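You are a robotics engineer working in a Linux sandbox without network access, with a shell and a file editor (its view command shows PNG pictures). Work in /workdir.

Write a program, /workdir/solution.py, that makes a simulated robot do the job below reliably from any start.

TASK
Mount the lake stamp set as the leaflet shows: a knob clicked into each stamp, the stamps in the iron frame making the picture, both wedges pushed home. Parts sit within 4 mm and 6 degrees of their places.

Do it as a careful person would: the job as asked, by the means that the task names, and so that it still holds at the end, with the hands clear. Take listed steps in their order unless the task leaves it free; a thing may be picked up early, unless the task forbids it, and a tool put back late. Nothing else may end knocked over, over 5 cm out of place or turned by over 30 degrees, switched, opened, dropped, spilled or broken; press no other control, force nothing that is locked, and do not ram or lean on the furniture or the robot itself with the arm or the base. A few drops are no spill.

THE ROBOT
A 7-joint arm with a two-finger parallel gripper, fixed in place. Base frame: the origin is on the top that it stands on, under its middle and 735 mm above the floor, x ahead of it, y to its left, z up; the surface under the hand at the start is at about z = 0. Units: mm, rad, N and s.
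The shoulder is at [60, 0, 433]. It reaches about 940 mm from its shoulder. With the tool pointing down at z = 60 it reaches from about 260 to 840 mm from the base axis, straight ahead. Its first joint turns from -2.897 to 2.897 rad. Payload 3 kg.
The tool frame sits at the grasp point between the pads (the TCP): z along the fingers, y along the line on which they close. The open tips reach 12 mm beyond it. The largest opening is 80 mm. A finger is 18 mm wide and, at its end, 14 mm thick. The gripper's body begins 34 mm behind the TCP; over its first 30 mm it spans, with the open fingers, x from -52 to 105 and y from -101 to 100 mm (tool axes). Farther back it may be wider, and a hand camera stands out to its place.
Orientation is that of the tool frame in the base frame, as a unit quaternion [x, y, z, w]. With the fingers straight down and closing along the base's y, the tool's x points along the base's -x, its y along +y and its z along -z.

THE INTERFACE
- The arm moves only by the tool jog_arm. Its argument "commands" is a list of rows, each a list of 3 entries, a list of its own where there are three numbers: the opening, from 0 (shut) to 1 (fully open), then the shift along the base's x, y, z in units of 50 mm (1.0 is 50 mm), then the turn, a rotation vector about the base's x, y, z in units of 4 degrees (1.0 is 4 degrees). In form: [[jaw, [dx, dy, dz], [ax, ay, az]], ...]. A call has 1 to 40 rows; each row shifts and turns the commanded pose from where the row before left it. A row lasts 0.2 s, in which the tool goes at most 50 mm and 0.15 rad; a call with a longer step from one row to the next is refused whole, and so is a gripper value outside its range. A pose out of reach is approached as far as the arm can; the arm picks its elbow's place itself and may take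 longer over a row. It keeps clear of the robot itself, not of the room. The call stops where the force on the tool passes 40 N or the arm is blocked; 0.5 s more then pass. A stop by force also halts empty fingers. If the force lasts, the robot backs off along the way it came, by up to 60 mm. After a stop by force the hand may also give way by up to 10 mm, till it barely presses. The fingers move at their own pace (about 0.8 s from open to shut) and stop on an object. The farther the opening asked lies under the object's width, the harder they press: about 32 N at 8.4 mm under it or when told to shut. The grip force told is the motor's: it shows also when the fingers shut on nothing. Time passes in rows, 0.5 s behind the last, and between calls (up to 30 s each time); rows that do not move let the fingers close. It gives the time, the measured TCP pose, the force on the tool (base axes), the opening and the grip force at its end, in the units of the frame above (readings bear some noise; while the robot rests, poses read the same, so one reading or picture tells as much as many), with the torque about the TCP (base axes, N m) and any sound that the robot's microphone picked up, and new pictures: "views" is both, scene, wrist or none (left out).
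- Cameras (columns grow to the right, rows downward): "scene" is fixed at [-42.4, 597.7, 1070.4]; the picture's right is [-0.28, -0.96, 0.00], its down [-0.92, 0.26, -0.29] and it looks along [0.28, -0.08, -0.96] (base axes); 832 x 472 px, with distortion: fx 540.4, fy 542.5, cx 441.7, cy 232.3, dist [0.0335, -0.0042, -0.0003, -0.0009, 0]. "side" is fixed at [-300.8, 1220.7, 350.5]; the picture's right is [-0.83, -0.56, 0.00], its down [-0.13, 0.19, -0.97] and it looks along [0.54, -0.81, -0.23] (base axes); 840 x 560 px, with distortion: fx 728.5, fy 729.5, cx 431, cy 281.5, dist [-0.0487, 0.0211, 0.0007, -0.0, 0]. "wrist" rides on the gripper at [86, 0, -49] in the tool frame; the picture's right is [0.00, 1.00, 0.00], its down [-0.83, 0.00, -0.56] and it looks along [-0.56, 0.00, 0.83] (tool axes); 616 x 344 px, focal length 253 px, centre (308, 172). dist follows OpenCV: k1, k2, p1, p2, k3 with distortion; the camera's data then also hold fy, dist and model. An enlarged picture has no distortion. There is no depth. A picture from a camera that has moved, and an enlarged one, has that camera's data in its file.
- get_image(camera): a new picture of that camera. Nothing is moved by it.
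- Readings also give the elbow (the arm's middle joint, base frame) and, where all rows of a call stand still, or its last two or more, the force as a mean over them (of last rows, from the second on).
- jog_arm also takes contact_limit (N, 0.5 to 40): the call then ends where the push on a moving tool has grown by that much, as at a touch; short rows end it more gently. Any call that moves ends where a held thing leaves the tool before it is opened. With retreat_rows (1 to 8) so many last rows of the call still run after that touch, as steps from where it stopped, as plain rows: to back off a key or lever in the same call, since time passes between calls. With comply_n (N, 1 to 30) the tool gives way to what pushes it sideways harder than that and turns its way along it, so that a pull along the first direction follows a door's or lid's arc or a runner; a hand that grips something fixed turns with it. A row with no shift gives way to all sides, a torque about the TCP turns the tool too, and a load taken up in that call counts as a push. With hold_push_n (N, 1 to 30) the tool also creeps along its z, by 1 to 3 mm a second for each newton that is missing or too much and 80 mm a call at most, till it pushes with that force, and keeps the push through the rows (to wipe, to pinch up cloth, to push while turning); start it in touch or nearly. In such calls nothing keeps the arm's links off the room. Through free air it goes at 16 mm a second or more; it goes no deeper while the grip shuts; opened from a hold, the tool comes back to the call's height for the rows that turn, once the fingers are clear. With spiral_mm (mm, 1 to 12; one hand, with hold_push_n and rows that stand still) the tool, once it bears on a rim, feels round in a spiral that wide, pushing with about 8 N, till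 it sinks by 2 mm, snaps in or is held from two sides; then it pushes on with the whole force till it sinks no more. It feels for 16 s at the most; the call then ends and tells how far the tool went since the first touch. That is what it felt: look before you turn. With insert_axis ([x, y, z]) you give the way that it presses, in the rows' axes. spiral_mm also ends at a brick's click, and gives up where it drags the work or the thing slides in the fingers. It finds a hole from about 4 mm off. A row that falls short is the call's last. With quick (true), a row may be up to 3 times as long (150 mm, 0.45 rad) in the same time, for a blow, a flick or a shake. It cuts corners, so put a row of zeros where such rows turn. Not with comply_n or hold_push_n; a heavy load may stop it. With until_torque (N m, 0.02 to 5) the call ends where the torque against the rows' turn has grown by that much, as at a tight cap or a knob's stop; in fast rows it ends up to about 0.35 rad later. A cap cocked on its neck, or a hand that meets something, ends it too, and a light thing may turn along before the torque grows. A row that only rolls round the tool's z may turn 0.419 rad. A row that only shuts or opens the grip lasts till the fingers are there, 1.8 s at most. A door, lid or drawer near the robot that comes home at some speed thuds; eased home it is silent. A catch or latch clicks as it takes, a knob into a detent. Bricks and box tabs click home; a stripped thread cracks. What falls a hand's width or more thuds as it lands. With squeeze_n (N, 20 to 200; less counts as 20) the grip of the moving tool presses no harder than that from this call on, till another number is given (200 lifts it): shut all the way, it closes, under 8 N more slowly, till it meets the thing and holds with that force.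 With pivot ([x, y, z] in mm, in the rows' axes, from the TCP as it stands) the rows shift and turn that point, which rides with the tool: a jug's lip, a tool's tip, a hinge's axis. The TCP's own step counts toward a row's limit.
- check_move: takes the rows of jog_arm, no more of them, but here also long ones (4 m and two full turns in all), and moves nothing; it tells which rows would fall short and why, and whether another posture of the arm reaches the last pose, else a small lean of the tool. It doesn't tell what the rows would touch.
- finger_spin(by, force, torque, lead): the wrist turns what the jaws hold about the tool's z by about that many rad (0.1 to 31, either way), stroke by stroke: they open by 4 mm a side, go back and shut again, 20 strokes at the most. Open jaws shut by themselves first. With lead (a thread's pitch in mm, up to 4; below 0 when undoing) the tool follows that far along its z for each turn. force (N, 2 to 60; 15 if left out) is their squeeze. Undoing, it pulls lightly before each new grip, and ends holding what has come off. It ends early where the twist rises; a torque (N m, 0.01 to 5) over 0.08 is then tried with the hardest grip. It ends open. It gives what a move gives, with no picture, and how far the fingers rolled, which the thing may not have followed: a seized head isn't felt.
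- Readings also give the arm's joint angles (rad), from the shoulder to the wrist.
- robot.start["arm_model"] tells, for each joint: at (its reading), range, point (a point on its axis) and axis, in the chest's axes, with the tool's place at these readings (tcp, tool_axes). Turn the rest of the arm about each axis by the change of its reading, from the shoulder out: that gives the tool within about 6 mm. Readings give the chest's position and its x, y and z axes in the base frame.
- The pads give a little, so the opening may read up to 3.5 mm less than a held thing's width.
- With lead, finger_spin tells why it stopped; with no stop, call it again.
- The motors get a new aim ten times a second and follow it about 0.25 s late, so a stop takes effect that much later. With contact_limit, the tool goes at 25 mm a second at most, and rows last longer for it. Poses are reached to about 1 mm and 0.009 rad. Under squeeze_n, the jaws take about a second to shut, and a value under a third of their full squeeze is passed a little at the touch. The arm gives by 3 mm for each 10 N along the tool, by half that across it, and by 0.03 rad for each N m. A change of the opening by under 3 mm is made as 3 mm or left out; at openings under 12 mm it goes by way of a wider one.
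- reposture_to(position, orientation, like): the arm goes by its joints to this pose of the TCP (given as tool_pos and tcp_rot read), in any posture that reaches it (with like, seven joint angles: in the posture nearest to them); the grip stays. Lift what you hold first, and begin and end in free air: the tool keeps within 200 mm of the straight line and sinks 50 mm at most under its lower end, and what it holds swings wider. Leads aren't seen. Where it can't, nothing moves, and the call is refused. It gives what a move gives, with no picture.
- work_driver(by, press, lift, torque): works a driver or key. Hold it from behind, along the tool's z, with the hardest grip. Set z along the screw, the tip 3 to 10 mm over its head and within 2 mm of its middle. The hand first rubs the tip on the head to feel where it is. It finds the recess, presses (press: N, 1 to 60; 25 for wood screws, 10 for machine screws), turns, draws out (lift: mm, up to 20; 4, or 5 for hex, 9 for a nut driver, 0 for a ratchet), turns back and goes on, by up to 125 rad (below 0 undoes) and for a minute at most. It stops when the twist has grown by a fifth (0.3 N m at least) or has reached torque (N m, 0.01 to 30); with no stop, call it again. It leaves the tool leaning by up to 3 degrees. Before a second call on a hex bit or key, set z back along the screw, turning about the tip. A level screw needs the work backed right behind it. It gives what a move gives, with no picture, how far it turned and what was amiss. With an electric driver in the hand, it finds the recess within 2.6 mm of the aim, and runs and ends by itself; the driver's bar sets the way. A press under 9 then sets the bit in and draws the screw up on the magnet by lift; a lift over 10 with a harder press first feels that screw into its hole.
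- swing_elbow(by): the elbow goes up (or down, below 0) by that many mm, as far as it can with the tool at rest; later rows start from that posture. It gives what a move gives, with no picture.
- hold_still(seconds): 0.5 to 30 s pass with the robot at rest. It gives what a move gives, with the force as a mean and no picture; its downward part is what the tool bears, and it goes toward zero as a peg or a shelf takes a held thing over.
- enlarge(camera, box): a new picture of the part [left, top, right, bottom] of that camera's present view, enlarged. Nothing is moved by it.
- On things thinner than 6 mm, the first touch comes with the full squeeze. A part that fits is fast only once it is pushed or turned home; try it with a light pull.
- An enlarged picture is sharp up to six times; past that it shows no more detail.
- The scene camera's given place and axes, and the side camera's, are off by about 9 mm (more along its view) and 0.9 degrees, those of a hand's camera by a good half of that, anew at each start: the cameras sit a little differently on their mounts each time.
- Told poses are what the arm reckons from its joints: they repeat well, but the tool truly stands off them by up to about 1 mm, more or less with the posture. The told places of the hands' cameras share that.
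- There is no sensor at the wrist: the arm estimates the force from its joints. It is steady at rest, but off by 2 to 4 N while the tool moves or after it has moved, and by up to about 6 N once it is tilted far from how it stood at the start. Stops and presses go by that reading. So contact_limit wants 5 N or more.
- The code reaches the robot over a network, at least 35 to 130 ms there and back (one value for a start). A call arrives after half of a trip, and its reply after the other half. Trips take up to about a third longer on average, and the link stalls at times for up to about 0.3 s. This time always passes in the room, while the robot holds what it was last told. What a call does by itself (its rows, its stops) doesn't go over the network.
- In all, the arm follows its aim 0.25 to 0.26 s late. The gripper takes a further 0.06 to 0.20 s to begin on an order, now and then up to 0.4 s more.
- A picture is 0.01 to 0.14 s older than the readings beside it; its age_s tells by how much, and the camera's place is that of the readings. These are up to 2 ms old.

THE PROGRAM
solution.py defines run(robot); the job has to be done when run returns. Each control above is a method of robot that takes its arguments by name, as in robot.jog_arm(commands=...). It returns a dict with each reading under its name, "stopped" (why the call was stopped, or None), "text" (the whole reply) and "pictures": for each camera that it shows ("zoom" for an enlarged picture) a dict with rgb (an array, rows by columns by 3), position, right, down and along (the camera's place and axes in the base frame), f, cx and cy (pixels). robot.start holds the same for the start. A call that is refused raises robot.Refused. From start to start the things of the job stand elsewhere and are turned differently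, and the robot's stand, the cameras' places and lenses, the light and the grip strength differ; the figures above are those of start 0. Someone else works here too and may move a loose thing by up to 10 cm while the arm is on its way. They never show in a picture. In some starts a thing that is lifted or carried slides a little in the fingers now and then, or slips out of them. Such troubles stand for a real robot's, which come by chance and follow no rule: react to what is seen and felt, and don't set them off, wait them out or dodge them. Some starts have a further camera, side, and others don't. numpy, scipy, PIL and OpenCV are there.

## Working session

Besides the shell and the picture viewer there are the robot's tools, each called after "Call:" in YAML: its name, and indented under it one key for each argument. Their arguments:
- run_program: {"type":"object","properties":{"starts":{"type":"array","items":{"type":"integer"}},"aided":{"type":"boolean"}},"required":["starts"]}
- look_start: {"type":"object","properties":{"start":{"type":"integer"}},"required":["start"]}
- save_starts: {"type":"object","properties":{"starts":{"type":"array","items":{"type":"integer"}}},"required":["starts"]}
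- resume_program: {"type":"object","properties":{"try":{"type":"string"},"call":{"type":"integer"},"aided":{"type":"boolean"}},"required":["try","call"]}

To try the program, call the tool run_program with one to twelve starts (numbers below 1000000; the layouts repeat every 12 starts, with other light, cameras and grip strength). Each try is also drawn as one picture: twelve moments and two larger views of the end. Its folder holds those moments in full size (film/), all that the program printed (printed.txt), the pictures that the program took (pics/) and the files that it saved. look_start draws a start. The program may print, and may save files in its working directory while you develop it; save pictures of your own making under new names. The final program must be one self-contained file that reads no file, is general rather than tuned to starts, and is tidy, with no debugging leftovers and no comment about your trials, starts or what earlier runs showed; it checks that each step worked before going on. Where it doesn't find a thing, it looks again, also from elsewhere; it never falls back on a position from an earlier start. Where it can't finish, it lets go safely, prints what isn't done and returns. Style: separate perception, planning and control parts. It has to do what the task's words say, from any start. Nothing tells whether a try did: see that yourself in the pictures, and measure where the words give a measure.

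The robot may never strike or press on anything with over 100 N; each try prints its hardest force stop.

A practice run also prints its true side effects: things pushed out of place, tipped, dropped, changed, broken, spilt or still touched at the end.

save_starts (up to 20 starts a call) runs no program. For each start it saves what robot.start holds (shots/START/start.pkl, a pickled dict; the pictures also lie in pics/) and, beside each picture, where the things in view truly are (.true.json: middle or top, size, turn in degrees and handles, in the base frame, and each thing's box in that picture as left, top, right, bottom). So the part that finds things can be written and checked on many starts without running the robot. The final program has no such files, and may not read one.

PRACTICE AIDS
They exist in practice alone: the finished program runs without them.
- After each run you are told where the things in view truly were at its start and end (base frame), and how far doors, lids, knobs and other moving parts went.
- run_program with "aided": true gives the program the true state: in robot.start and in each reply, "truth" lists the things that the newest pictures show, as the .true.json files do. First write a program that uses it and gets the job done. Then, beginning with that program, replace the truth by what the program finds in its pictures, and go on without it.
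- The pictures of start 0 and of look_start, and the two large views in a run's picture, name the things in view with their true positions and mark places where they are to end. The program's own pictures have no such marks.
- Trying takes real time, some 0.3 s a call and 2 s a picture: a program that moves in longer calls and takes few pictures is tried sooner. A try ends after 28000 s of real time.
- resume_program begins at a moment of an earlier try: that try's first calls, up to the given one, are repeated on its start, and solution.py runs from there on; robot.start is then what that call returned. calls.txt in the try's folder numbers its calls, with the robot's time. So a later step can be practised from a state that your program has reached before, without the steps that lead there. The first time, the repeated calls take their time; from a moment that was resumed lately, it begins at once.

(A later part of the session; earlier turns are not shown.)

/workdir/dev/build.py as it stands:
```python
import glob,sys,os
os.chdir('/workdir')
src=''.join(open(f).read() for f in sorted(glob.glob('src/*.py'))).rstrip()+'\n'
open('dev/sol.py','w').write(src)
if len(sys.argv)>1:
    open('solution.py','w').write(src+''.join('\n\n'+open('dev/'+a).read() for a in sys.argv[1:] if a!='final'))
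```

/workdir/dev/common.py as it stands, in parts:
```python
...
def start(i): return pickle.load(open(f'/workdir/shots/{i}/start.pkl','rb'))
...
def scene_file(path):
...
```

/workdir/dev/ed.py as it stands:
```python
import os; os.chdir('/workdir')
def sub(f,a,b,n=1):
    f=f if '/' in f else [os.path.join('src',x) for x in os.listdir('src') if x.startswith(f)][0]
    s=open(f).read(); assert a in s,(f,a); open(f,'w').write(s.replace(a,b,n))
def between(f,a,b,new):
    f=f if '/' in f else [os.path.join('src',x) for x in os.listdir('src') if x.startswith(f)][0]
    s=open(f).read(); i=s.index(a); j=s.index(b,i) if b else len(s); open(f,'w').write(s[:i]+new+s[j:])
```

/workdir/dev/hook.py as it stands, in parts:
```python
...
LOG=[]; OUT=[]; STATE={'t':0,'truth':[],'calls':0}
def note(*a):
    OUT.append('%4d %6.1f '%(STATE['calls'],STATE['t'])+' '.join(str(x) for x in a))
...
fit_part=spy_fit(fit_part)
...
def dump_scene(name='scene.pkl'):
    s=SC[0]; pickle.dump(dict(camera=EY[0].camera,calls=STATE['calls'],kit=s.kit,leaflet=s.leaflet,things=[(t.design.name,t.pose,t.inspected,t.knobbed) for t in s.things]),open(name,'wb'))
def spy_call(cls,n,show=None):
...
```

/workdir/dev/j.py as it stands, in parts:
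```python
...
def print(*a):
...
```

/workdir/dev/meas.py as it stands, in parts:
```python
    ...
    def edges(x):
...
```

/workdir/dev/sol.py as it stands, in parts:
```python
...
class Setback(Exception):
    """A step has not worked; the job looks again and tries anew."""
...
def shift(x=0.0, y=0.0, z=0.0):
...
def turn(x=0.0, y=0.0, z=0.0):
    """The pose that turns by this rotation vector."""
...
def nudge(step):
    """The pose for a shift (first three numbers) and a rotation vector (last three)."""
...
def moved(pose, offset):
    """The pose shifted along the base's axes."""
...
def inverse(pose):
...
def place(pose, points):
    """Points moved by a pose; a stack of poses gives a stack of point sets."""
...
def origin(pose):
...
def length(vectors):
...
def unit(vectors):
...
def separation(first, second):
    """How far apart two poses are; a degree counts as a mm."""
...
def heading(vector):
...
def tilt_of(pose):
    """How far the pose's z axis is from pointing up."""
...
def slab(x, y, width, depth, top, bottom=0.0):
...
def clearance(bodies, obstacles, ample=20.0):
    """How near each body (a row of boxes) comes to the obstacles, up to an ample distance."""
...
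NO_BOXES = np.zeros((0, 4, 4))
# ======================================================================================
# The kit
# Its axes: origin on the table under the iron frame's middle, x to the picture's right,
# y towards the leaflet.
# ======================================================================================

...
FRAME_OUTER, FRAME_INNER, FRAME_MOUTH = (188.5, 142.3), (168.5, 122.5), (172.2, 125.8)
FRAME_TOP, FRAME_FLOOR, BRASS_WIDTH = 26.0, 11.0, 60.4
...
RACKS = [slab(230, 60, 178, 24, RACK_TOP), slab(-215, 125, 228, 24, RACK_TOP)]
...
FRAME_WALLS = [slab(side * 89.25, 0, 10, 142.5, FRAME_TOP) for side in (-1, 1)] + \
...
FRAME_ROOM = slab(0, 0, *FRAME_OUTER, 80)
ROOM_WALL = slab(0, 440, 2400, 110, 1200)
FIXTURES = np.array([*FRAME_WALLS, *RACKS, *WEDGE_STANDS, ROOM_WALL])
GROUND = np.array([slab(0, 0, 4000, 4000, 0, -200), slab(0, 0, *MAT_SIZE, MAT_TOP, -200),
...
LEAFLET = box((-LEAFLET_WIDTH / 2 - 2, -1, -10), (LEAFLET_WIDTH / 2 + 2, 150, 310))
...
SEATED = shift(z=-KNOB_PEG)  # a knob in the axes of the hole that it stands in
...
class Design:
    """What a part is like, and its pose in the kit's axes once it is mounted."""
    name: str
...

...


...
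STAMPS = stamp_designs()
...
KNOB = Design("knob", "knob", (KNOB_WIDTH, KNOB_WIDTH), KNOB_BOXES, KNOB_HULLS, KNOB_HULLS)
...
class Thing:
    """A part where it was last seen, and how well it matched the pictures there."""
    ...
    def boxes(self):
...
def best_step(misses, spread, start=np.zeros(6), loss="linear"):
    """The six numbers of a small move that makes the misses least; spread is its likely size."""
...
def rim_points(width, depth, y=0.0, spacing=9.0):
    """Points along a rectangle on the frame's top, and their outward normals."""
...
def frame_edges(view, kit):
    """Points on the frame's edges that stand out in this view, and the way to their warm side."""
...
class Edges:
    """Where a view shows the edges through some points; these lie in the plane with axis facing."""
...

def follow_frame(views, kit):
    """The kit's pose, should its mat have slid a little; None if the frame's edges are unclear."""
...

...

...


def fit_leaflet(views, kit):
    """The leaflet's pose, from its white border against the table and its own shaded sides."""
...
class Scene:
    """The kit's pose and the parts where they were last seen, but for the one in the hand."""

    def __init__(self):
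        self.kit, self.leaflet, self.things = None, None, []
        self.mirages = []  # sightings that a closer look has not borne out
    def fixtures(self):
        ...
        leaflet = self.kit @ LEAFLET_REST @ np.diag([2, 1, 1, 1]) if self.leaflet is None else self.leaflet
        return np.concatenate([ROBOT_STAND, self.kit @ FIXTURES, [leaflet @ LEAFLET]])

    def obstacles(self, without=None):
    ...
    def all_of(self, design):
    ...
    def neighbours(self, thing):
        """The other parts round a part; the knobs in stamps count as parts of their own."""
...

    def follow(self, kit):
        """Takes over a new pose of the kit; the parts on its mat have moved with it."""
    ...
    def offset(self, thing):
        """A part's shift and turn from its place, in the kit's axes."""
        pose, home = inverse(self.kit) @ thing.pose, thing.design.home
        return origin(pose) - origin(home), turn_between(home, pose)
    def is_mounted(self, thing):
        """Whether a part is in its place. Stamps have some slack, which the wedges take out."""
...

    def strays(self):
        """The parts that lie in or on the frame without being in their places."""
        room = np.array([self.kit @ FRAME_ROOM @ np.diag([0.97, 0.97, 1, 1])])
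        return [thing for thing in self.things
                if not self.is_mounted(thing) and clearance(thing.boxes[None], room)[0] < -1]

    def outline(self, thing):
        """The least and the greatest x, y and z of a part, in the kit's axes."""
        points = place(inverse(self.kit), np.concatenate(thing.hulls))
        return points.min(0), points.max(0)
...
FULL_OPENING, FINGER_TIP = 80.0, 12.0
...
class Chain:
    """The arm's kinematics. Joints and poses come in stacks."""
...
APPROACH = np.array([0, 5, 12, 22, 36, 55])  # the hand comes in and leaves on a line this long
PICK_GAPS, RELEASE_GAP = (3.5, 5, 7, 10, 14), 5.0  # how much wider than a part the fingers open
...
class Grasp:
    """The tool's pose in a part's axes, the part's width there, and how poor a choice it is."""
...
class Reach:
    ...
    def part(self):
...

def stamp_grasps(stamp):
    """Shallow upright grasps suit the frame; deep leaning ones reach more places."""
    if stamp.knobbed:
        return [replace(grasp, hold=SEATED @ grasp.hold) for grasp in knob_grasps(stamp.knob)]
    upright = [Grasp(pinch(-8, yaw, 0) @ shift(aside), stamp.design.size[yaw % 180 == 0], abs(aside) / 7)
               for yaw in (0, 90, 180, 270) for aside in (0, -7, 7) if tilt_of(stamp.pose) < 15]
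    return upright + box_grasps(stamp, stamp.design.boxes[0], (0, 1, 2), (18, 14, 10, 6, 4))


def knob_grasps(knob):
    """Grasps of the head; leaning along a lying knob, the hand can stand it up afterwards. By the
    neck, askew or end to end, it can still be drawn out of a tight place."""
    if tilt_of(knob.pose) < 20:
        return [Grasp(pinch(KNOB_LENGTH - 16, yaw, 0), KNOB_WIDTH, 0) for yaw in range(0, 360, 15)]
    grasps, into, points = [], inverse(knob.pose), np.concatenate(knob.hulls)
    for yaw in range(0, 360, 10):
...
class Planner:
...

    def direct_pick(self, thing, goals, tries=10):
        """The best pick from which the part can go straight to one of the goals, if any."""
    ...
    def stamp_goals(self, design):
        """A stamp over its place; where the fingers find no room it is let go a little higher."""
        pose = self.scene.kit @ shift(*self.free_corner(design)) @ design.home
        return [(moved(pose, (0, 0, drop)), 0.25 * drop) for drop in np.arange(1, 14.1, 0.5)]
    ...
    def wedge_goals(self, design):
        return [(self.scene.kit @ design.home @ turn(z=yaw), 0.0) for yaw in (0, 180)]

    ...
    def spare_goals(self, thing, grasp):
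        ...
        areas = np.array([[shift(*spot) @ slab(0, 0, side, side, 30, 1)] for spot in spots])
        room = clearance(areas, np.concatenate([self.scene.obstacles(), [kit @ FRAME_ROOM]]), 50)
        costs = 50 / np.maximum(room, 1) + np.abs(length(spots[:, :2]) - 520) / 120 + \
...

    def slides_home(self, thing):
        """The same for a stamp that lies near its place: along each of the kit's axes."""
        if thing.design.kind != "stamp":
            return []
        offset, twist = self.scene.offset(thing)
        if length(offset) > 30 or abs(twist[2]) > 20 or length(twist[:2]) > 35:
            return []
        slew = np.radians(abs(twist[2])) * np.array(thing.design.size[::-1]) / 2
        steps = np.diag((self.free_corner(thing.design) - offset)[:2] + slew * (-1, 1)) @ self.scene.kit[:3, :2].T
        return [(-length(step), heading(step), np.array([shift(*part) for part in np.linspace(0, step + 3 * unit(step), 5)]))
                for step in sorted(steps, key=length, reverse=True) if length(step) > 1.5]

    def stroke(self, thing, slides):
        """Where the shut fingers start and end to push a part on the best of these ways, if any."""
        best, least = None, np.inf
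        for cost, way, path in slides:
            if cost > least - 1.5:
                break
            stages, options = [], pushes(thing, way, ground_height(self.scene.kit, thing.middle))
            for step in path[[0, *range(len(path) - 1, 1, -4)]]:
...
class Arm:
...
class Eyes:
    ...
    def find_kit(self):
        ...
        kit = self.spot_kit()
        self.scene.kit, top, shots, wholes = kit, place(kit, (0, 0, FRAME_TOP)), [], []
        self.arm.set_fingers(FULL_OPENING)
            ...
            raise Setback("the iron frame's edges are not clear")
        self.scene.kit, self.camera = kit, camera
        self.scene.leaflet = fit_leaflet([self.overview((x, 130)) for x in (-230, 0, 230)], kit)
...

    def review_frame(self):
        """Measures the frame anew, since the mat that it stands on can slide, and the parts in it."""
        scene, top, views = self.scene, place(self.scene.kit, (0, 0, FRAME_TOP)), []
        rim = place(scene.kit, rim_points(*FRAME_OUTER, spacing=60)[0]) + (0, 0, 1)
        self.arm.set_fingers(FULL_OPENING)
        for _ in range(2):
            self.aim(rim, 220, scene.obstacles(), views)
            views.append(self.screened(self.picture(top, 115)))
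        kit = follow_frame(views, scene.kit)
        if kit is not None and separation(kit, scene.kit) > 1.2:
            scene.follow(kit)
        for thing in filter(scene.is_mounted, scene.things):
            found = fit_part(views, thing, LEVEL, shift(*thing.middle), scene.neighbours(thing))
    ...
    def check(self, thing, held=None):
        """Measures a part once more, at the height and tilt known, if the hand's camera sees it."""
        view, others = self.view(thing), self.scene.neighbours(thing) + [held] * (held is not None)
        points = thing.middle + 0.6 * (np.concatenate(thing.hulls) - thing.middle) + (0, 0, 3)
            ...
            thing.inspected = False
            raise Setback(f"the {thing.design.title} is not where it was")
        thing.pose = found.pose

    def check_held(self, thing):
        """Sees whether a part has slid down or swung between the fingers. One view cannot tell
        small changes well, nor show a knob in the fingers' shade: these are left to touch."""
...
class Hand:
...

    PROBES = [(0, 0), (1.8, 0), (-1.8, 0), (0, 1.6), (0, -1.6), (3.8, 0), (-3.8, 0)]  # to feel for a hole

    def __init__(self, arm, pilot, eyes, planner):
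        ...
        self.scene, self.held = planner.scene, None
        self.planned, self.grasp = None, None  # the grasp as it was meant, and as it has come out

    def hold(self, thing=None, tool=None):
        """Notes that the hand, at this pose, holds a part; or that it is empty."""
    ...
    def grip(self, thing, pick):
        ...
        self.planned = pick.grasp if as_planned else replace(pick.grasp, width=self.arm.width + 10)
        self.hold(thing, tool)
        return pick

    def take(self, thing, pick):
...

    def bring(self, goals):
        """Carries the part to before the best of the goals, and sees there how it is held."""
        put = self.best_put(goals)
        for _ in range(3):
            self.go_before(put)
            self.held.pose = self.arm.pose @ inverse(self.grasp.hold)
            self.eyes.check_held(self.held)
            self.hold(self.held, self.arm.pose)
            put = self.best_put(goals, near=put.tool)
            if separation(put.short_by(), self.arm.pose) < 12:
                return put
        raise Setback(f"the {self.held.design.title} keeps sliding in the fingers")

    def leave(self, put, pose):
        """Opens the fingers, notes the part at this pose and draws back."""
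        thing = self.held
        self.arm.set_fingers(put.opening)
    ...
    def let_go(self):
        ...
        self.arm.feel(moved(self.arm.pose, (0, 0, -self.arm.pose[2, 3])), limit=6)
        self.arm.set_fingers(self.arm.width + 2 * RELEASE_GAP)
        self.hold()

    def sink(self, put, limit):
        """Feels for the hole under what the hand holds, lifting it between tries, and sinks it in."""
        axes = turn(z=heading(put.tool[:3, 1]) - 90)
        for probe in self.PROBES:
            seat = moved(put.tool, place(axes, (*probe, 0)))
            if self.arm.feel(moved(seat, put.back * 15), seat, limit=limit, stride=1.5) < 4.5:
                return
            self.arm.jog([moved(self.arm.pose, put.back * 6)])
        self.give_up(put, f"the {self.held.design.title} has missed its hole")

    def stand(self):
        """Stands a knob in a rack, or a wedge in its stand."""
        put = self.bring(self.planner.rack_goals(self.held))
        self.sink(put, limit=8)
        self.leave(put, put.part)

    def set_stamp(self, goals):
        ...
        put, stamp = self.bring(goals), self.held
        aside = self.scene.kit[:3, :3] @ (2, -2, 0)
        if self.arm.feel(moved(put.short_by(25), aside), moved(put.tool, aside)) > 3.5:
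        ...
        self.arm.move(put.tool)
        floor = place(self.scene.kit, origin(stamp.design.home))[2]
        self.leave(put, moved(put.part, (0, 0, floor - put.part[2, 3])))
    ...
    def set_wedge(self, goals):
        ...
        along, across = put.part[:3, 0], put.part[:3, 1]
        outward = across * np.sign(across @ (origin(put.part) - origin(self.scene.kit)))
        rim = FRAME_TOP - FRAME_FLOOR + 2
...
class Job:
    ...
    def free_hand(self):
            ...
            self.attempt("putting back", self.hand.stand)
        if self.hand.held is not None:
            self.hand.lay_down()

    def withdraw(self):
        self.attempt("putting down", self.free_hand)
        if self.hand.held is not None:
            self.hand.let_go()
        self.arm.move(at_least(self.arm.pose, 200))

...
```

View /workdir/dev/a.png

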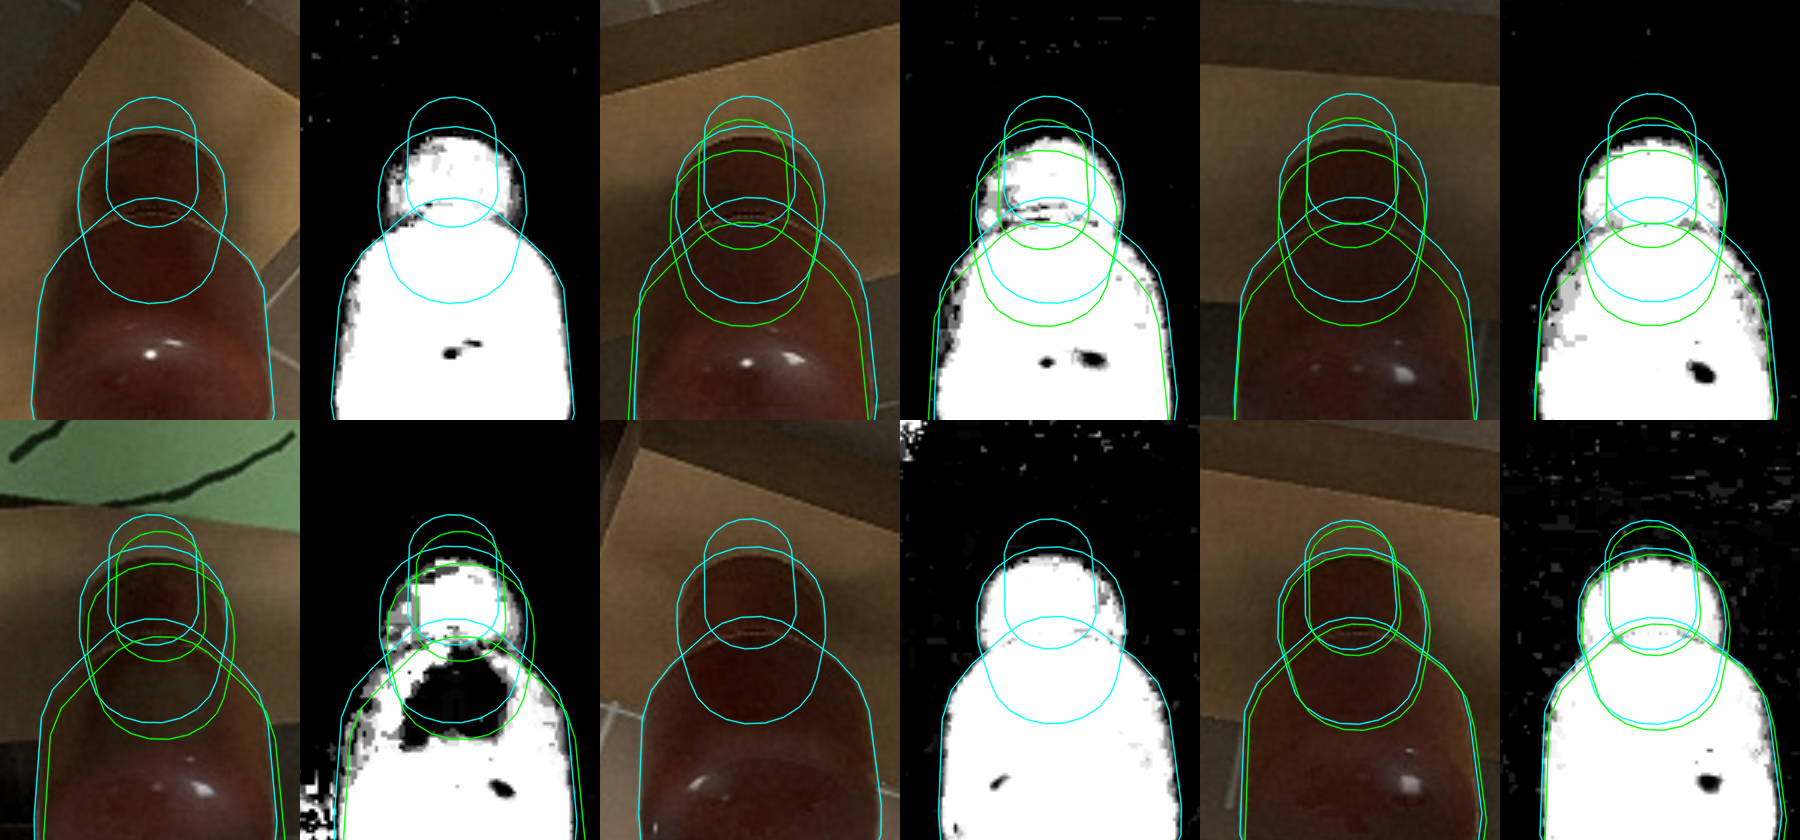

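```bash
cd /workdir/dev; cat > _e.py <<'E'
from ed import *
# the frame is a body of its own
sub('10_','''# The kit
# Its axes: origin on the table under the iron frame's middle, x to the picture's right,
# y towards the leaflet.
''','''# The kit
# Its axes: origin on the table under the iron frame's middle, x to the picture's right,
# y towards the leaflet. The frame can slide on the mat; its axes start out as the kit's.
''')
sub('10_','''FRAME_WALLS = [slab(side * 89.25, 0, 10, 142.5, FRAME_TOP) for side in (-1, 1)] + \\
              [slab(0, side * 66.25, 188.5, 10, FRAME_TOP) for side in (-1, 1)]
''','''FRAME_WALLS = np.array([slab(side * 89.25, 0, 10, 142.5, FRAME_TOP) for side in (-1, 1)] +
                       [slab(0, side * 66.25, 188.5, 10, FRAME_TOP) for side in (-1, 1)])
''')
sub('10_','np.array([*FRAME_WALLS, *RACKS,','np.array([*RACKS,')
sub('10_',"its pose in the kit's axes once it is mounted","its pose in the frame's axes once it is mounted")
between('21_','def follow_frame(','def fit_leaflet(','''def follow_frame(views, frame):
    """The frame's pose, should it have slid a little; None if its edges are unclear."""
    step = np.zeros(6)
    for reach, slide in ((3.0, 12), (2.0, 0), (1.0, 0)):
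        now = frame @ nudge(step)
        rims = [Edges(view, view.rgb[..., 0] - view.rgb[..., 2] * (reach > 1), now, *frame_edges(view, now),
                      (0, 0, 1), reach, slide) for view in views]

        def misses(x):
            return 2 * np.concatenate([edges.misses(frame @ nudge(x)) for edges in rims])

        step = best_step(misses, (10, 10, 0.01, 0.01, 0.01, 3), step, "cauchy")
    clear = (np.abs(misses(step)) < 1.4).sum() > 0.45 * sum(edges.sought for edges in rims)
    return frame @ shift(*step[:2]) @ turn(z=step[5]) if clear else None


''')
sub('30_','''    """The kit's pose and the parts where they were last seen, but for the one in the hand."""''','''    """The kit, the frame and the parts where they were last seen, but for the one in the hand."""''')
sub('30_','self.kit, self.leaflet, self.things = None, None, []','self.kit, self.frame, self.leaflet, self.things = None, None, None, []')
sub('30_','self.kit @ FIXTURES, [leaflet @ LEAFLET]])','self.frame @ FRAME_WALLS, self.kit @ FIXTURES, [leaflet @ LEAFLET]])')
between('30_','    def follow(','    def note(','''    def in_frame(self):
        """The parts that lie in or on the frame."""
        room = np.array([self.frame @ FRAME_ROOM @ np.diag([0.97, 0.97, 1, 1])])
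        return [thing for thing in self.things if clearance(thing.boxes[None], room)[0] < -1]

    def follow(self, frame):
        """Takes over a new pose of the frame; the parts in it have moved with it."""
        for thing in self.in_frame():
            thing.pose = frame @ inverse(self.frame) @ thing.pose
        self.frame = frame

''')
sub('30_','''from its place, in the kit's axes."""
        pose, home = inverse(self.kit) @''','''from its place, in the frame's axes."""
        pose, home = inverse(self.frame) @''')
between('30_','    def strays(','    def outline(','''    def strays(self):
        return [thing for thing in self.in_frame() if not self.is_mounted(thing)]

''')
sub('30_','''of a part, in the kit's axes."""
        points = place(inverse(self.kit),''','''of a part, in the frame's axes."""
        points = place(inverse(self.frame),''')
sub('44_','pose = self.scene.kit @ shift(*self.free_corner','pose = self.scene.frame @ shift(*self.free_corner')
sub('44_','[(self.scene.kit @ design.home @ turn','[(self.scene.frame @ design.home @ turn')
sub('44_','[kit @ FRAME_ROOM]','[self.scene.frame @ FRAME_ROOM]')
between('44_','    def slides_home(','    def stroke(','''    def slides_home(self, thing):
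        """The same for a stamp that lies near its place: along each of the frame's axes, unless
        a part that does not belong there would be jammed."""
        if thing.design.kind != "stamp":
            return []
        offset, twist = self.scene.offset(thing)
        if length(offset) > 30 or abs(twist[2]) > 20 or length(twist[:2]) > 35:
            return []
        slew = np.radians(abs(twist[2])) * np.array(thing.design.size[::-1]) / 2
        steps = np.diag((self.free_corner(thing.design) - offset)[:2] + slew * (-1, 1)) @ self.scene.frame[:3, :2].T
        jams = np.concatenate([NO_BOXES, *[other.boxes for other in self.scene.strays() if other.design.kind != "stamp"]])
        found = []
        for step in sorted(steps, key=length, reverse=True):
            path = np.array([shift(*part) for part in np.linspace(0, step + 3 * unit(step), 5)])
            if length(step) > 1.5 and clearance(path[1:, None] @ thing.boxes, jams).min() > 0:
                found.append((-length(step), heading(step), path))
        return found

''')
sub('64_','self.scene.kit, top, shots, wholes = kit, place(kit, (0, 0, FRAME_TOP)), [], []','self.scene.kit = self.scene.frame = kit\n        top, shots, wholes = place(kit, (0, 0, FRAME_TOP)), [], []')
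sub('64_','self.scene.kit, self.camera = kit, camera','self.scene.kit, self.scene.frame, self.camera = kit, kit, camera')
between('64_','    def review_frame(','        for thing in filter(scene.is_mounted','''    def review_frame(self):
        """Measures the frame anew, since it can slide, and the parts in it."""
        scene, top, views = self.scene, place(self.scene.frame, (0, 0, FRAME_TOP)), []
        rim = place(scene.frame, rim_points(*FRAME_OUTER, spacing=60)[0]) + (0, 0, 1)
        self.arm.set_fingers(FULL_OPENING)
        for _ in range(2):
            self.aim(rim, 220, scene.obstacles(), views)
            views.append(self.screened(self.picture(top, 115)))
        frame = follow_frame(views, scene.frame)
        if frame is not None and separation(frame, scene.frame) > 1.2:
            scene.follow(frame)
''')
sub('66_','aside = self.scene.kit[:3, :3] @ (2, -2, 0)','aside = self.scene.frame[:3, :3] @ (2, -2, 0)')
sub('66_','floor = place(self.scene.kit, origin','floor = place(self.scene.frame, origin')
sub('66_','(origin(put.part) - origin(self.scene.kit))','(origin(put.part) - origin(self.scene.frame))')
# one view of an upright knob or wedge only confirms it
sub('64_','''        """Measures a part once more, at the height and tilt known, if the hand's camera sees it."""''','''        """Measures a part once more, at the height and tilt known, if the hand's camera sees it.
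        Of a knob or a wedge that stands up, one view from above tells only large moves."""''')
sub('64_','''            raise Setback(f"the {thing.design.title} is not where it was")
        thing.pose = found.pose
''','''            raise Setback(f"the {thing.design.title} is not where it was")
        doubt = {"stamp": 0, "knob": 3.5, "wedge": 6}[thing.design.kind] * (tilt_of(thing.pose) < 20)
        if length(found.middle - thing.middle) > doubt:
            thing.pose = found.pose
''')
between('64_','    def check_held(',None,'''    def check_held(self, stamp):
        """Sees whether a stamp has slid down or swung between the fingers; small changes are left
        to touch."""
        axes = shift(*origin(self.arm.pose)) @ turn(z=heading(self.arm.pose[:3, 1]))
        wedges = [other for other in self.scene.neighbours(stamp) if other.design.kind == "wedge"]
        found = fit_part([self.view(stamp)], stamp, (0.3, 0.12, 4, 8, 0.6, 0.6), axes, wedges)
        if found.match > 0.65 and separation(found.pose, stamp.pose) > 6:
            stamp.pose = found.pose
''')
E
python3 _e.py; python3 build.py; sed -i 's/sc.kit=d\[.kit.\]; sc.leaflet/sc.kit=d["kit"]; sc.frame=d.get("frame",d["kit"]); sc.leaflet/' common.py; sed -i 's/kit=s.kit,/kit=s.kit,frame=s.frame,/' hook.py
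cat > t.py <<'E'
from common import *
for i,run in ((0,'026_start24'),(1,'026_start25'),(2,'026_start26'),(4,'026_start28'),(5,'026_start29'),(9,'026_start33')):
    sc=scene_file(f'/workdir/runs/{run}/scene1.pkl'); pl=Planner(Chain(start(i)),sc); out=[]
    names=list(STAMPS)
    for n in names:
        row=names.index(n)//3; res=''
        for upto in (3*row+3,9):
            sc.things=[Thing(STAMPS[m],sc.kit@STAMPS[m].home,1,True,True) for m in names[:upto] if m!=n]
            t=Thing(STAMPS[n],sc.kit@shift(-200,-30,26),1,True); sc.things.append(t)
            g=pl.stamp_goals(t.design); d=pl.direct_pick(t,g,20)
            res+=' %.0f'%(pl.puts(t,d.grasp,g)[0].part[2,3]-sc.kit[2,3]-31) if d else ' -'
        out.append(n[:4]+res)
    print(i,' | '.join(out),flush=True)
E
python3 t.py
```

```text
0 tree 6 - | clou 6 - | bird 6 - | trun 10 10 | hill - - | peak 10 10 | ripp 10 10 | shor - - | bay 10 10
1 tree 6 - | clou 6 - | bird 6 - | trun 10 10 | hill - - | peak 10 10 | ripp 10 10 | shor - - | bay 10 10
2 tree 5 - | clou 5 - | bird 5 - | trun 10 10 | hill - - | peak 10 10 | ripp 10 10 | shor - - | bay 10 10
4 tree 5 - | clou 5 - | bird 5 - | trun 10 10 | hill - - | peak 10 10 | ripp 10 10 | shor - - | bay 10 10
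5 tree 5 - | clou 5 - | bird 5 - | trun 10 10 | hill - - | peak 10 10 | ripp 10 10 | shor - - | bay 10 10
9 tree 6 - | clou 6 - | bird 6 - | trun 10 10 | hill - - | peak 10 10 | ripp 10 10 | shor - - | bay 10 10
```

```bash
cd /workdir/dev; cat > _e.py <<'E'
from ed import *
between('44_','def stamp_grasps(','def knob_grasps(','''def stamp_grasps(stamp):
    """Shallow upright grasps suit the frame, off the middle if knobs are in the way; deep leaning
    ones reach more places."""
    if stamp.knobbed:
        return [replace(grasp, hold=SEATED @ grasp.hold) for grasp in knob_grasps(stamp.knob)]
    grasps = box_grasps(stamp, stamp.design.boxes[0], (0, 1, 2), (18, 14, 10, 6, 4))
    for yaw in (0, 90, 180, 270) if tilt_of(stamp.pose) < 15 else ():
        side, width = stamp.design.size if yaw % 180 == 0 else stamp.design.size[::-1]
        for aside, cost in ((0, 0), (7, 1), (15, 1.6), (23, 1.9)):
            if aside < side / 2 - 8:
                grasps += [Grasp(pinch(-8, yaw, 0) @ shift(x), width, cost) for x in {aside, -aside}]
    return grasps


''')
sub('44_','def direct_pick(self, thing, goals, tries=10):','def direct_pick(self, thing, goals, tries=24):')
sub('66_','''    PROBES = [(0, 0), (1.8, 0), (-1.8, 0), (0, 1.6), (0, -1.6), (3.8, 0), (-3.8, 0)]  # to feel for a hole
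''','''    PROBES = [(0, 0), (2, 0), (-2, 0), (4.2, 0), (0, 0), (0, 1.8), (0, -1.8), (-4, 0), (6.2, 0)]  # for a hole
''')
sub('66_','''        self.planned, self.grasp = None, None  # the grasp as it was meant, and as it has come out
''','''        self.planned, self.grasp = None, None  # the grasp as it was meant, and as it has come out
        self.up = None  # which way was up, in the tool's axes, as the part was taken
''')
sub('66_','''        self.hold(thing, tool)
        return pick
''','''        self.up = tool[2, :3]
        self.hold(thing, tool)
        return pick
''')
between('66_','    def bring(','    def leave(','''    def bring(self, goals):
        """Carries the part to before the best of the goals, and sees there how a stamp is held."""
        put = self.best_put(goals)
        for _ in range(3):
            self.go_before(put)
            if self.held.design.kind != "stamp":
                return put
            self.held.pose = self.arm.pose @ inverse(self.grasp.hold)
            self.eyes.check_held(self.held)
            self.hold(self.held, self.arm.pose)
            put = self.best_put(goals, near=put.tool)
            if separation(put.short_by(), self.arm.pose) < 12:
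                return put
        raise Setback(f"the {self.held.design.title} keeps sliding in the fingers")

''')
between('66_','    def sink(','    def stand(','''    def sink(self, put, limit):
        """Feels for the hole under what the hand holds, lifting it between tries, and sinks it in.
        A part that has slid in the fingers is off towards what was down as it was taken."""
        across, deep = unit(np.cross(put.tool[:3, 1], (0, 0, 1))), 7.0
        across *= np.copysign(1, across @ put.tool[:3, :3] @ self.up)
        for ahead, aside in self.PROBES:
            seat = moved(put.tool, ahead * across + aside * put.tool[:3, 1])
            short = self.arm.feel(moved(seat, put.back * 17), seat, limit=limit, stride=1.5)
            if short < deep or self.arm.clicked:
                return
            deep = short - 3.5
            self.arm.jog([moved(self.arm.pose, put.back * 6)])
        self.give_up(put, f"the {self.held.design.title} has missed its hole")

''')
sub('80_','''        if self.hand.held is not None:
            self.hand.lay_down()

    def withdraw(self):
        self.attempt("putting down", self.free_hand)
        if self.hand.held is not None:
            self.hand.let_go()
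        self.arm.move''','''        for _ in range(2):
            if self.hand.held is not None:
                self.attempt("putting down", self.hand.lay_down)
        if self.hand.held is not None:
            self.hand.let_go()

    def withdraw(self):
        self.free_hand()
        self.arm.move''')
sub('66_','''        self.arm.set_fingers(self.arm.width + 2 * RELEASE_GAP)
        self.hold()
''','''        self.arm.set_fingers(self.arm.width + 2 * RELEASE_GAP)
        self.hold()
        self.arm.move(moved(self.arm.pose, (0, 0, APPROACH[-1])), stride=15)
''')
E
python3 _e.py; python3 build.py; python3 t.py; cat > t2.py <<'E'
from common import *
sc=scene_file('/workdir/runs/026_start24/scene1.pkl'); pl=Planner(Chain(start(0)),sc)
for k in sc.all_of(KNOB):
    g=pl.rack_goals(k); d=pl.direct_pick(k,g)
    if d:
        put=pl.puts(k,d.grasp,g)[0]; across=unit(np.cross(put.tool[:3,1],(0,0,1))); v=across@put.tool[:3,:3]@d.tool[2,:3]
        print(v.round(2), (np.sign(v)*across@turn(z=heading(put.tool[:3,1])-90)[:3,0]).round(2))
E
python3 t2.py
```

```text
0 tree 6 10 | clou 6 - | bird 6 10 | trun 10 10 | hill 10 10 | peak 10 10 | ripp 10 10 | shor 10 10 | bay 10 10
1 tree 6 10 | clou 6 - | bird 6 10 | trun 10 10 | hill 10 10 | peak 10 10 | ripp 10 10 | shor 10 10 | bay 10 10
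2 tree 5 10 | clou 5 - | bird 5 10 | trun 10 10 | hill 10 10 | peak 10 10 | ripp 10 10 | shor 10 10 | bay 10 10
4 tree 5 10 | clou 5 - | bird 5 10 | trun 10 10 | hill 10 10 | peak 10 10 | ripp 10 10 | shor 10 10 | bay 10 10
5 tree 5 10 | clou 5 - | bird 5 10 | trun 10 10 | hill 10 10 | peak 10 10 | ripp 10 10 | shor 10 10 | bay 10 10
9 tree 6 10 | clou 6 - | bird 6 10 | trun 10 10 | hill 10 10 | peak 10 10 | ripp 10 10 | shor 10 10 | bay 10 10
0.99 1.0
0.99 1.0
0.99 1.0
-0.99 -1.0
```

```bash
cd /workdir && ls . dev src && wc -l src/* && cat dev/build.py && cat dev/hook.py dev/j.py
```

```text
.:
dev
pics
runs
shots
solution.py
src
start0

dev:
_e.py
a.png
b.png
build.py
c.png
c1.py
c2.py
cal.pkl
cal.py
cal0.pkl
common.py
d1.py
d2.py
e1.py
e2.py
e3.py
e4.py
e5.py
e6.py
ed.py
hook.py
j.py
kfit.py
knobs.pkl
lay.py
lib0.py
m0.png
m1.png
m2.png
meas.py
meas2.py
meas3.py
n.sh
pic.npy
plan.py
res.sh
scenes.pkl
show.py
show2.py
sol.py
sol_old.py
st.py
t.py
t1.txt
t2.py
t2.txt
t3.py
t4.py
t5.py
tpl.py
tpl0.pkl
tpl2.py
why.py
why2.py
x0.npy

src:
00_head.py
10_kit.py
12_picture.py
20_view.py
21_frame.py
22_stamps.py
24_outlines.py
30_scene.py
40_arm.py
42_routes.py
44_grasps.py
60_control.py
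62_pilot.py
64_eyes.py
66_hand.py
80_job.py
   141 src/00_head.py
   132 src/10_kit.py
    60 src/12_picture.py
   138 src/20_view.py
   188 src/21_frame.py
   139 src/22_stamps.py
   219 src/24_outlines.py
   118 src/30_scene.py
    98 src/40_arm.py
    66 src/42_routes.py
   369 src/44_grasps.py
   101 src/60_control.py
    54 src/62_pilot.py
   207 src/64_eyes.py
   184 src/66_hand.py
   152 src/80_job.py
  2366 total
import glob,sys,os
os.chdir('/workdir')
src=''.join(open(f).read() for f in sorted(glob.glob('src/*.py'))).rstrip()+'\n'
open('dev/sol.py','w').write(src)
if len(sys.argv)>1:
    open('solution.py','w').write(src+''.join('\n\n'+open('dev/'+a).read() for a in sys.argv[1:] if a!='final'))
import pickle,time,builtins
np.set_printoptions(precision=1,suppress=True,linewidth=200)
LOG=[]; OUT=[]; STATE={'t':0,'truth':[],'calls':0}
def note(*a):
    OUT.append('%4d %6.1f '%(STATE['calls'],STATE['t'])+' '.join(str(x) for x in a))
class Spy:
    def __init__(s,r): s._r=r; s.start=r.start; s.Refused=r.Refused
    def __getattr__(s,n):
        f=getattr(s._r,n)
        def g(**k):
            t0=time.time(); r=f(**k); STATE['calls']+=1; STATE['w_'+n]=STATE.get('w_'+n,0)+time.time()-t0
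            if isinstance(r,dict):
                STATE['t']=r.get('t',STATE['t'])
                if r.get('truth') and r.get('pictures'): STATE['truth']=r['truth']
                if r.get('stopped') or r.get('heard'): note('  !',n,str(r.get('stopped'))[:50],'heard',r.get('heard'),'f',r.get('ft_force'),'w',r.get('gripper_width'),'at',place(inverse(SC[0].kit),r['tool_pos']) if SC[0].kit is not None else '')
            return r
        return g
def spy_fit(f):
    def g(views,guess,spread,axes=None,others=()):
        kind=guess.design.kind
        r=f(views,guess,spread,axes,others); import sys
        who=sys._getframe(1).f_code.co_name; tr=[t for t in STATE['truth'] if guess.design.name in t['name']]
        t=min(tr,key=lambda t:length(t['centre']-r.middle)) if tr else None
        ok=t is not None and (kind!='knob' or length(t['centre']-r.middle)<12)
        note('  fit',who,guess.design.name,'m%.2f'%r.match,'at',place(inverse(SC[0].kit),r.middle),'tilt %.1f'%tilt_of(r.pose),'moved',r.middle-guess.middle,'%.1f'%length(turn_between(guess.pose,r.pose)),*(['err',r.middle-t['centre'],'tt',t.get('tilt')] if ok else []),*(['SLIDE',(t['centre']-guess.middle)@axes[:3,:3]] if ok and who=='check_held' else []),'#%d'%len(LOG))
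        LOG.append(dict(who=who,name=guess.design.name,guess=guess.pose,pose=r.pose,match=r.match,spread=spread,axes=axes,others=[(o.design.name,o.pose) for o in others],truth=t,
            views=[dict(jpg=cv2.imencode('.jpg',v.rgb.astype('u1'),[1,95,cv2.IMWRITE_JPEG_SAMPLING_FACTOR,cv2.IMWRITE_JPEG_SAMPLING_FACTOR_444])[1],pose=v.pose,screens=v.screens.astype('f4'),f=v.focus[0],cx=v.centre[0]+.5,cy=v.centre[1]+.5) for v in views]))
        return r
    return g
fit_part=spy_fit(fit_part)
SC=[]
_si=Scene.__init__
def _init(s): _si(s); SC.append(s)
Scene.__init__=_init
EY=[]
_ei=Eyes.__init__
def _einit(s,*a): _ei(s,*a); EY.append(s)
Eyes.__init__=_einit
def dump_scene(name='scene.pkl'):
    s=SC[0]; pickle.dump(dict(camera=EY[0].camera,calls=STATE['calls'],kit=s.kit,frame=s.frame,leaflet=s.leaflet,things=[(t.design.name,t.pose,t.inspected,t.knobbed) for t in s.things]),open(name,'wb'))
def spy_call(cls,n,show=None):
    f=getattr(cls,n)
    def g(s,*a,**k):
        note(n,*[x.design.name if isinstance(x,Thing) else x.name if isinstance(x,Design) else 'cost %.1f open %.1f tilt %.0f'%(x.cost,x.opening,180-tilt_of(x.tool)) if isinstance(x,Reach) else '' for x in a])
        try: r=f(s,*a,**k)
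        except Setback as e: note('  SETBACK in',n,e); raise
        if show: note('  ',n,'->',show(s,r))
        return r
    setattr(cls,n,g)
T0=time.time()
def finish():
    note('wall',round(time.time()-T0),'cpu',round(time.process_time()),{k:round(v) for k,v in STATE.items() if k[:2]=='w_'})
    dump_scene('end.pkl'); pickle.dump(LOG,open('fits.pkl','wb')); open('notes.txt','w').write('\n'.join(OUT)+'\n')
for _c,_n in ((Hand,'grip'),(Eyes,'search'),(Eyes,'review_frame'),(Hand,'shove'),(Hand,'lay_down'),(Hand,'stand'),(Hand,'set_stamp'),(Hand,'click_knob'),(Hand,'set_wedge'),(Job,'relay'),(Eyes,'overview'),(Pilot,'change_posture'),(Pilot,'draw_out'),(Arm,'raise_elbow')): spy_call(_c,_n)
spy_call(Arm,'feel',lambda s,r:'%.1f f %s w %.1f'%(r,s.force,s.width))
spy_call(Arm,'press',lambda s,r:'%s z %.1f f %s'%(r,s.pose[2,3]-SC[0].kit[2,3],s.force))
spy_call(Arm,'set_fingers',lambda s,r:'%.1f'%s.width) if 0 else 0
_a=Eyes.accept
def _accept(s,t,f):
    r=_a(s,t,f); tr=[x for x in STATE['truth'] if f.design.name in x['name']]; x=min(tr,key=lambda x:length(x['centre']-f.middle)) if tr else None
    note('  accept',r,f.design.name,'m%.2f'%f.match,'at',place(inverse(SC[0].kit),f.middle),'tilt %.0f'%tilt_of(f.pose),*(['err',f.middle-x['centre'],'tt',x.get('tilt')] if x and (f.design is not KNOB or length(f.middle-x['centre'])<15) else [])); return r
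Eyes.accept=_accept
_h=Hand.hold
def _hold(s,t=None,tool=None):
    if t is not None and s.held is None: note('  hold w %.1f of %.1f'%(s.arm.width,s.planned.width))
    _h(s,t,tool)
Hand.hold=_hold
_f=follow_frame
def follow_frame(v,k):
    r=_f(v,k); note('  follow',None if r is None else (origin(inverse(k)@r),turn_between(k,r)[2].round(2))); return r
_n=Job.nudge
def _nudge(s,t):
    note('nudge?',t.design.name,*(s.scene.offset(t) if t.design is not KNOB else ())); return _n(s,t)
Job.nudge=_nudge
_p=Job.attempt
def _attempt(s,name,step):
    note('=====',name); r=_p(s,name,step)
    return r
Job.attempt=_attempt
_u=Eyes.update
def _update(s):
    _u(s); STATE['u']=STATE.get('u',0)+1; dump_scene('scene%d.pkl'%STATE['u']); note('scene',STATE['u'])
Eyes.update=_update
_print=print
def print(*a):
    note('PRINT',*a); _print(STATE['calls'],str(a[0])[:70])
    STATE['same']=STATE.get('same',0)+1 if a==STATE.get('last') else 0; STATE['last']=a
    if 'in sight' in a[0] and STATE['same'] or STATE['same']>3: raise KeyboardInterrupt
make=Job
def run(robot):
    try: make(Spy(robot)).run()
    except KeyboardInterrupt: pass
    finally:
        s=SC[0]
        for t in s.things:
            if s.is_mounted(t): note('final',t.design.name,*s.offset(t))
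        finish()
```

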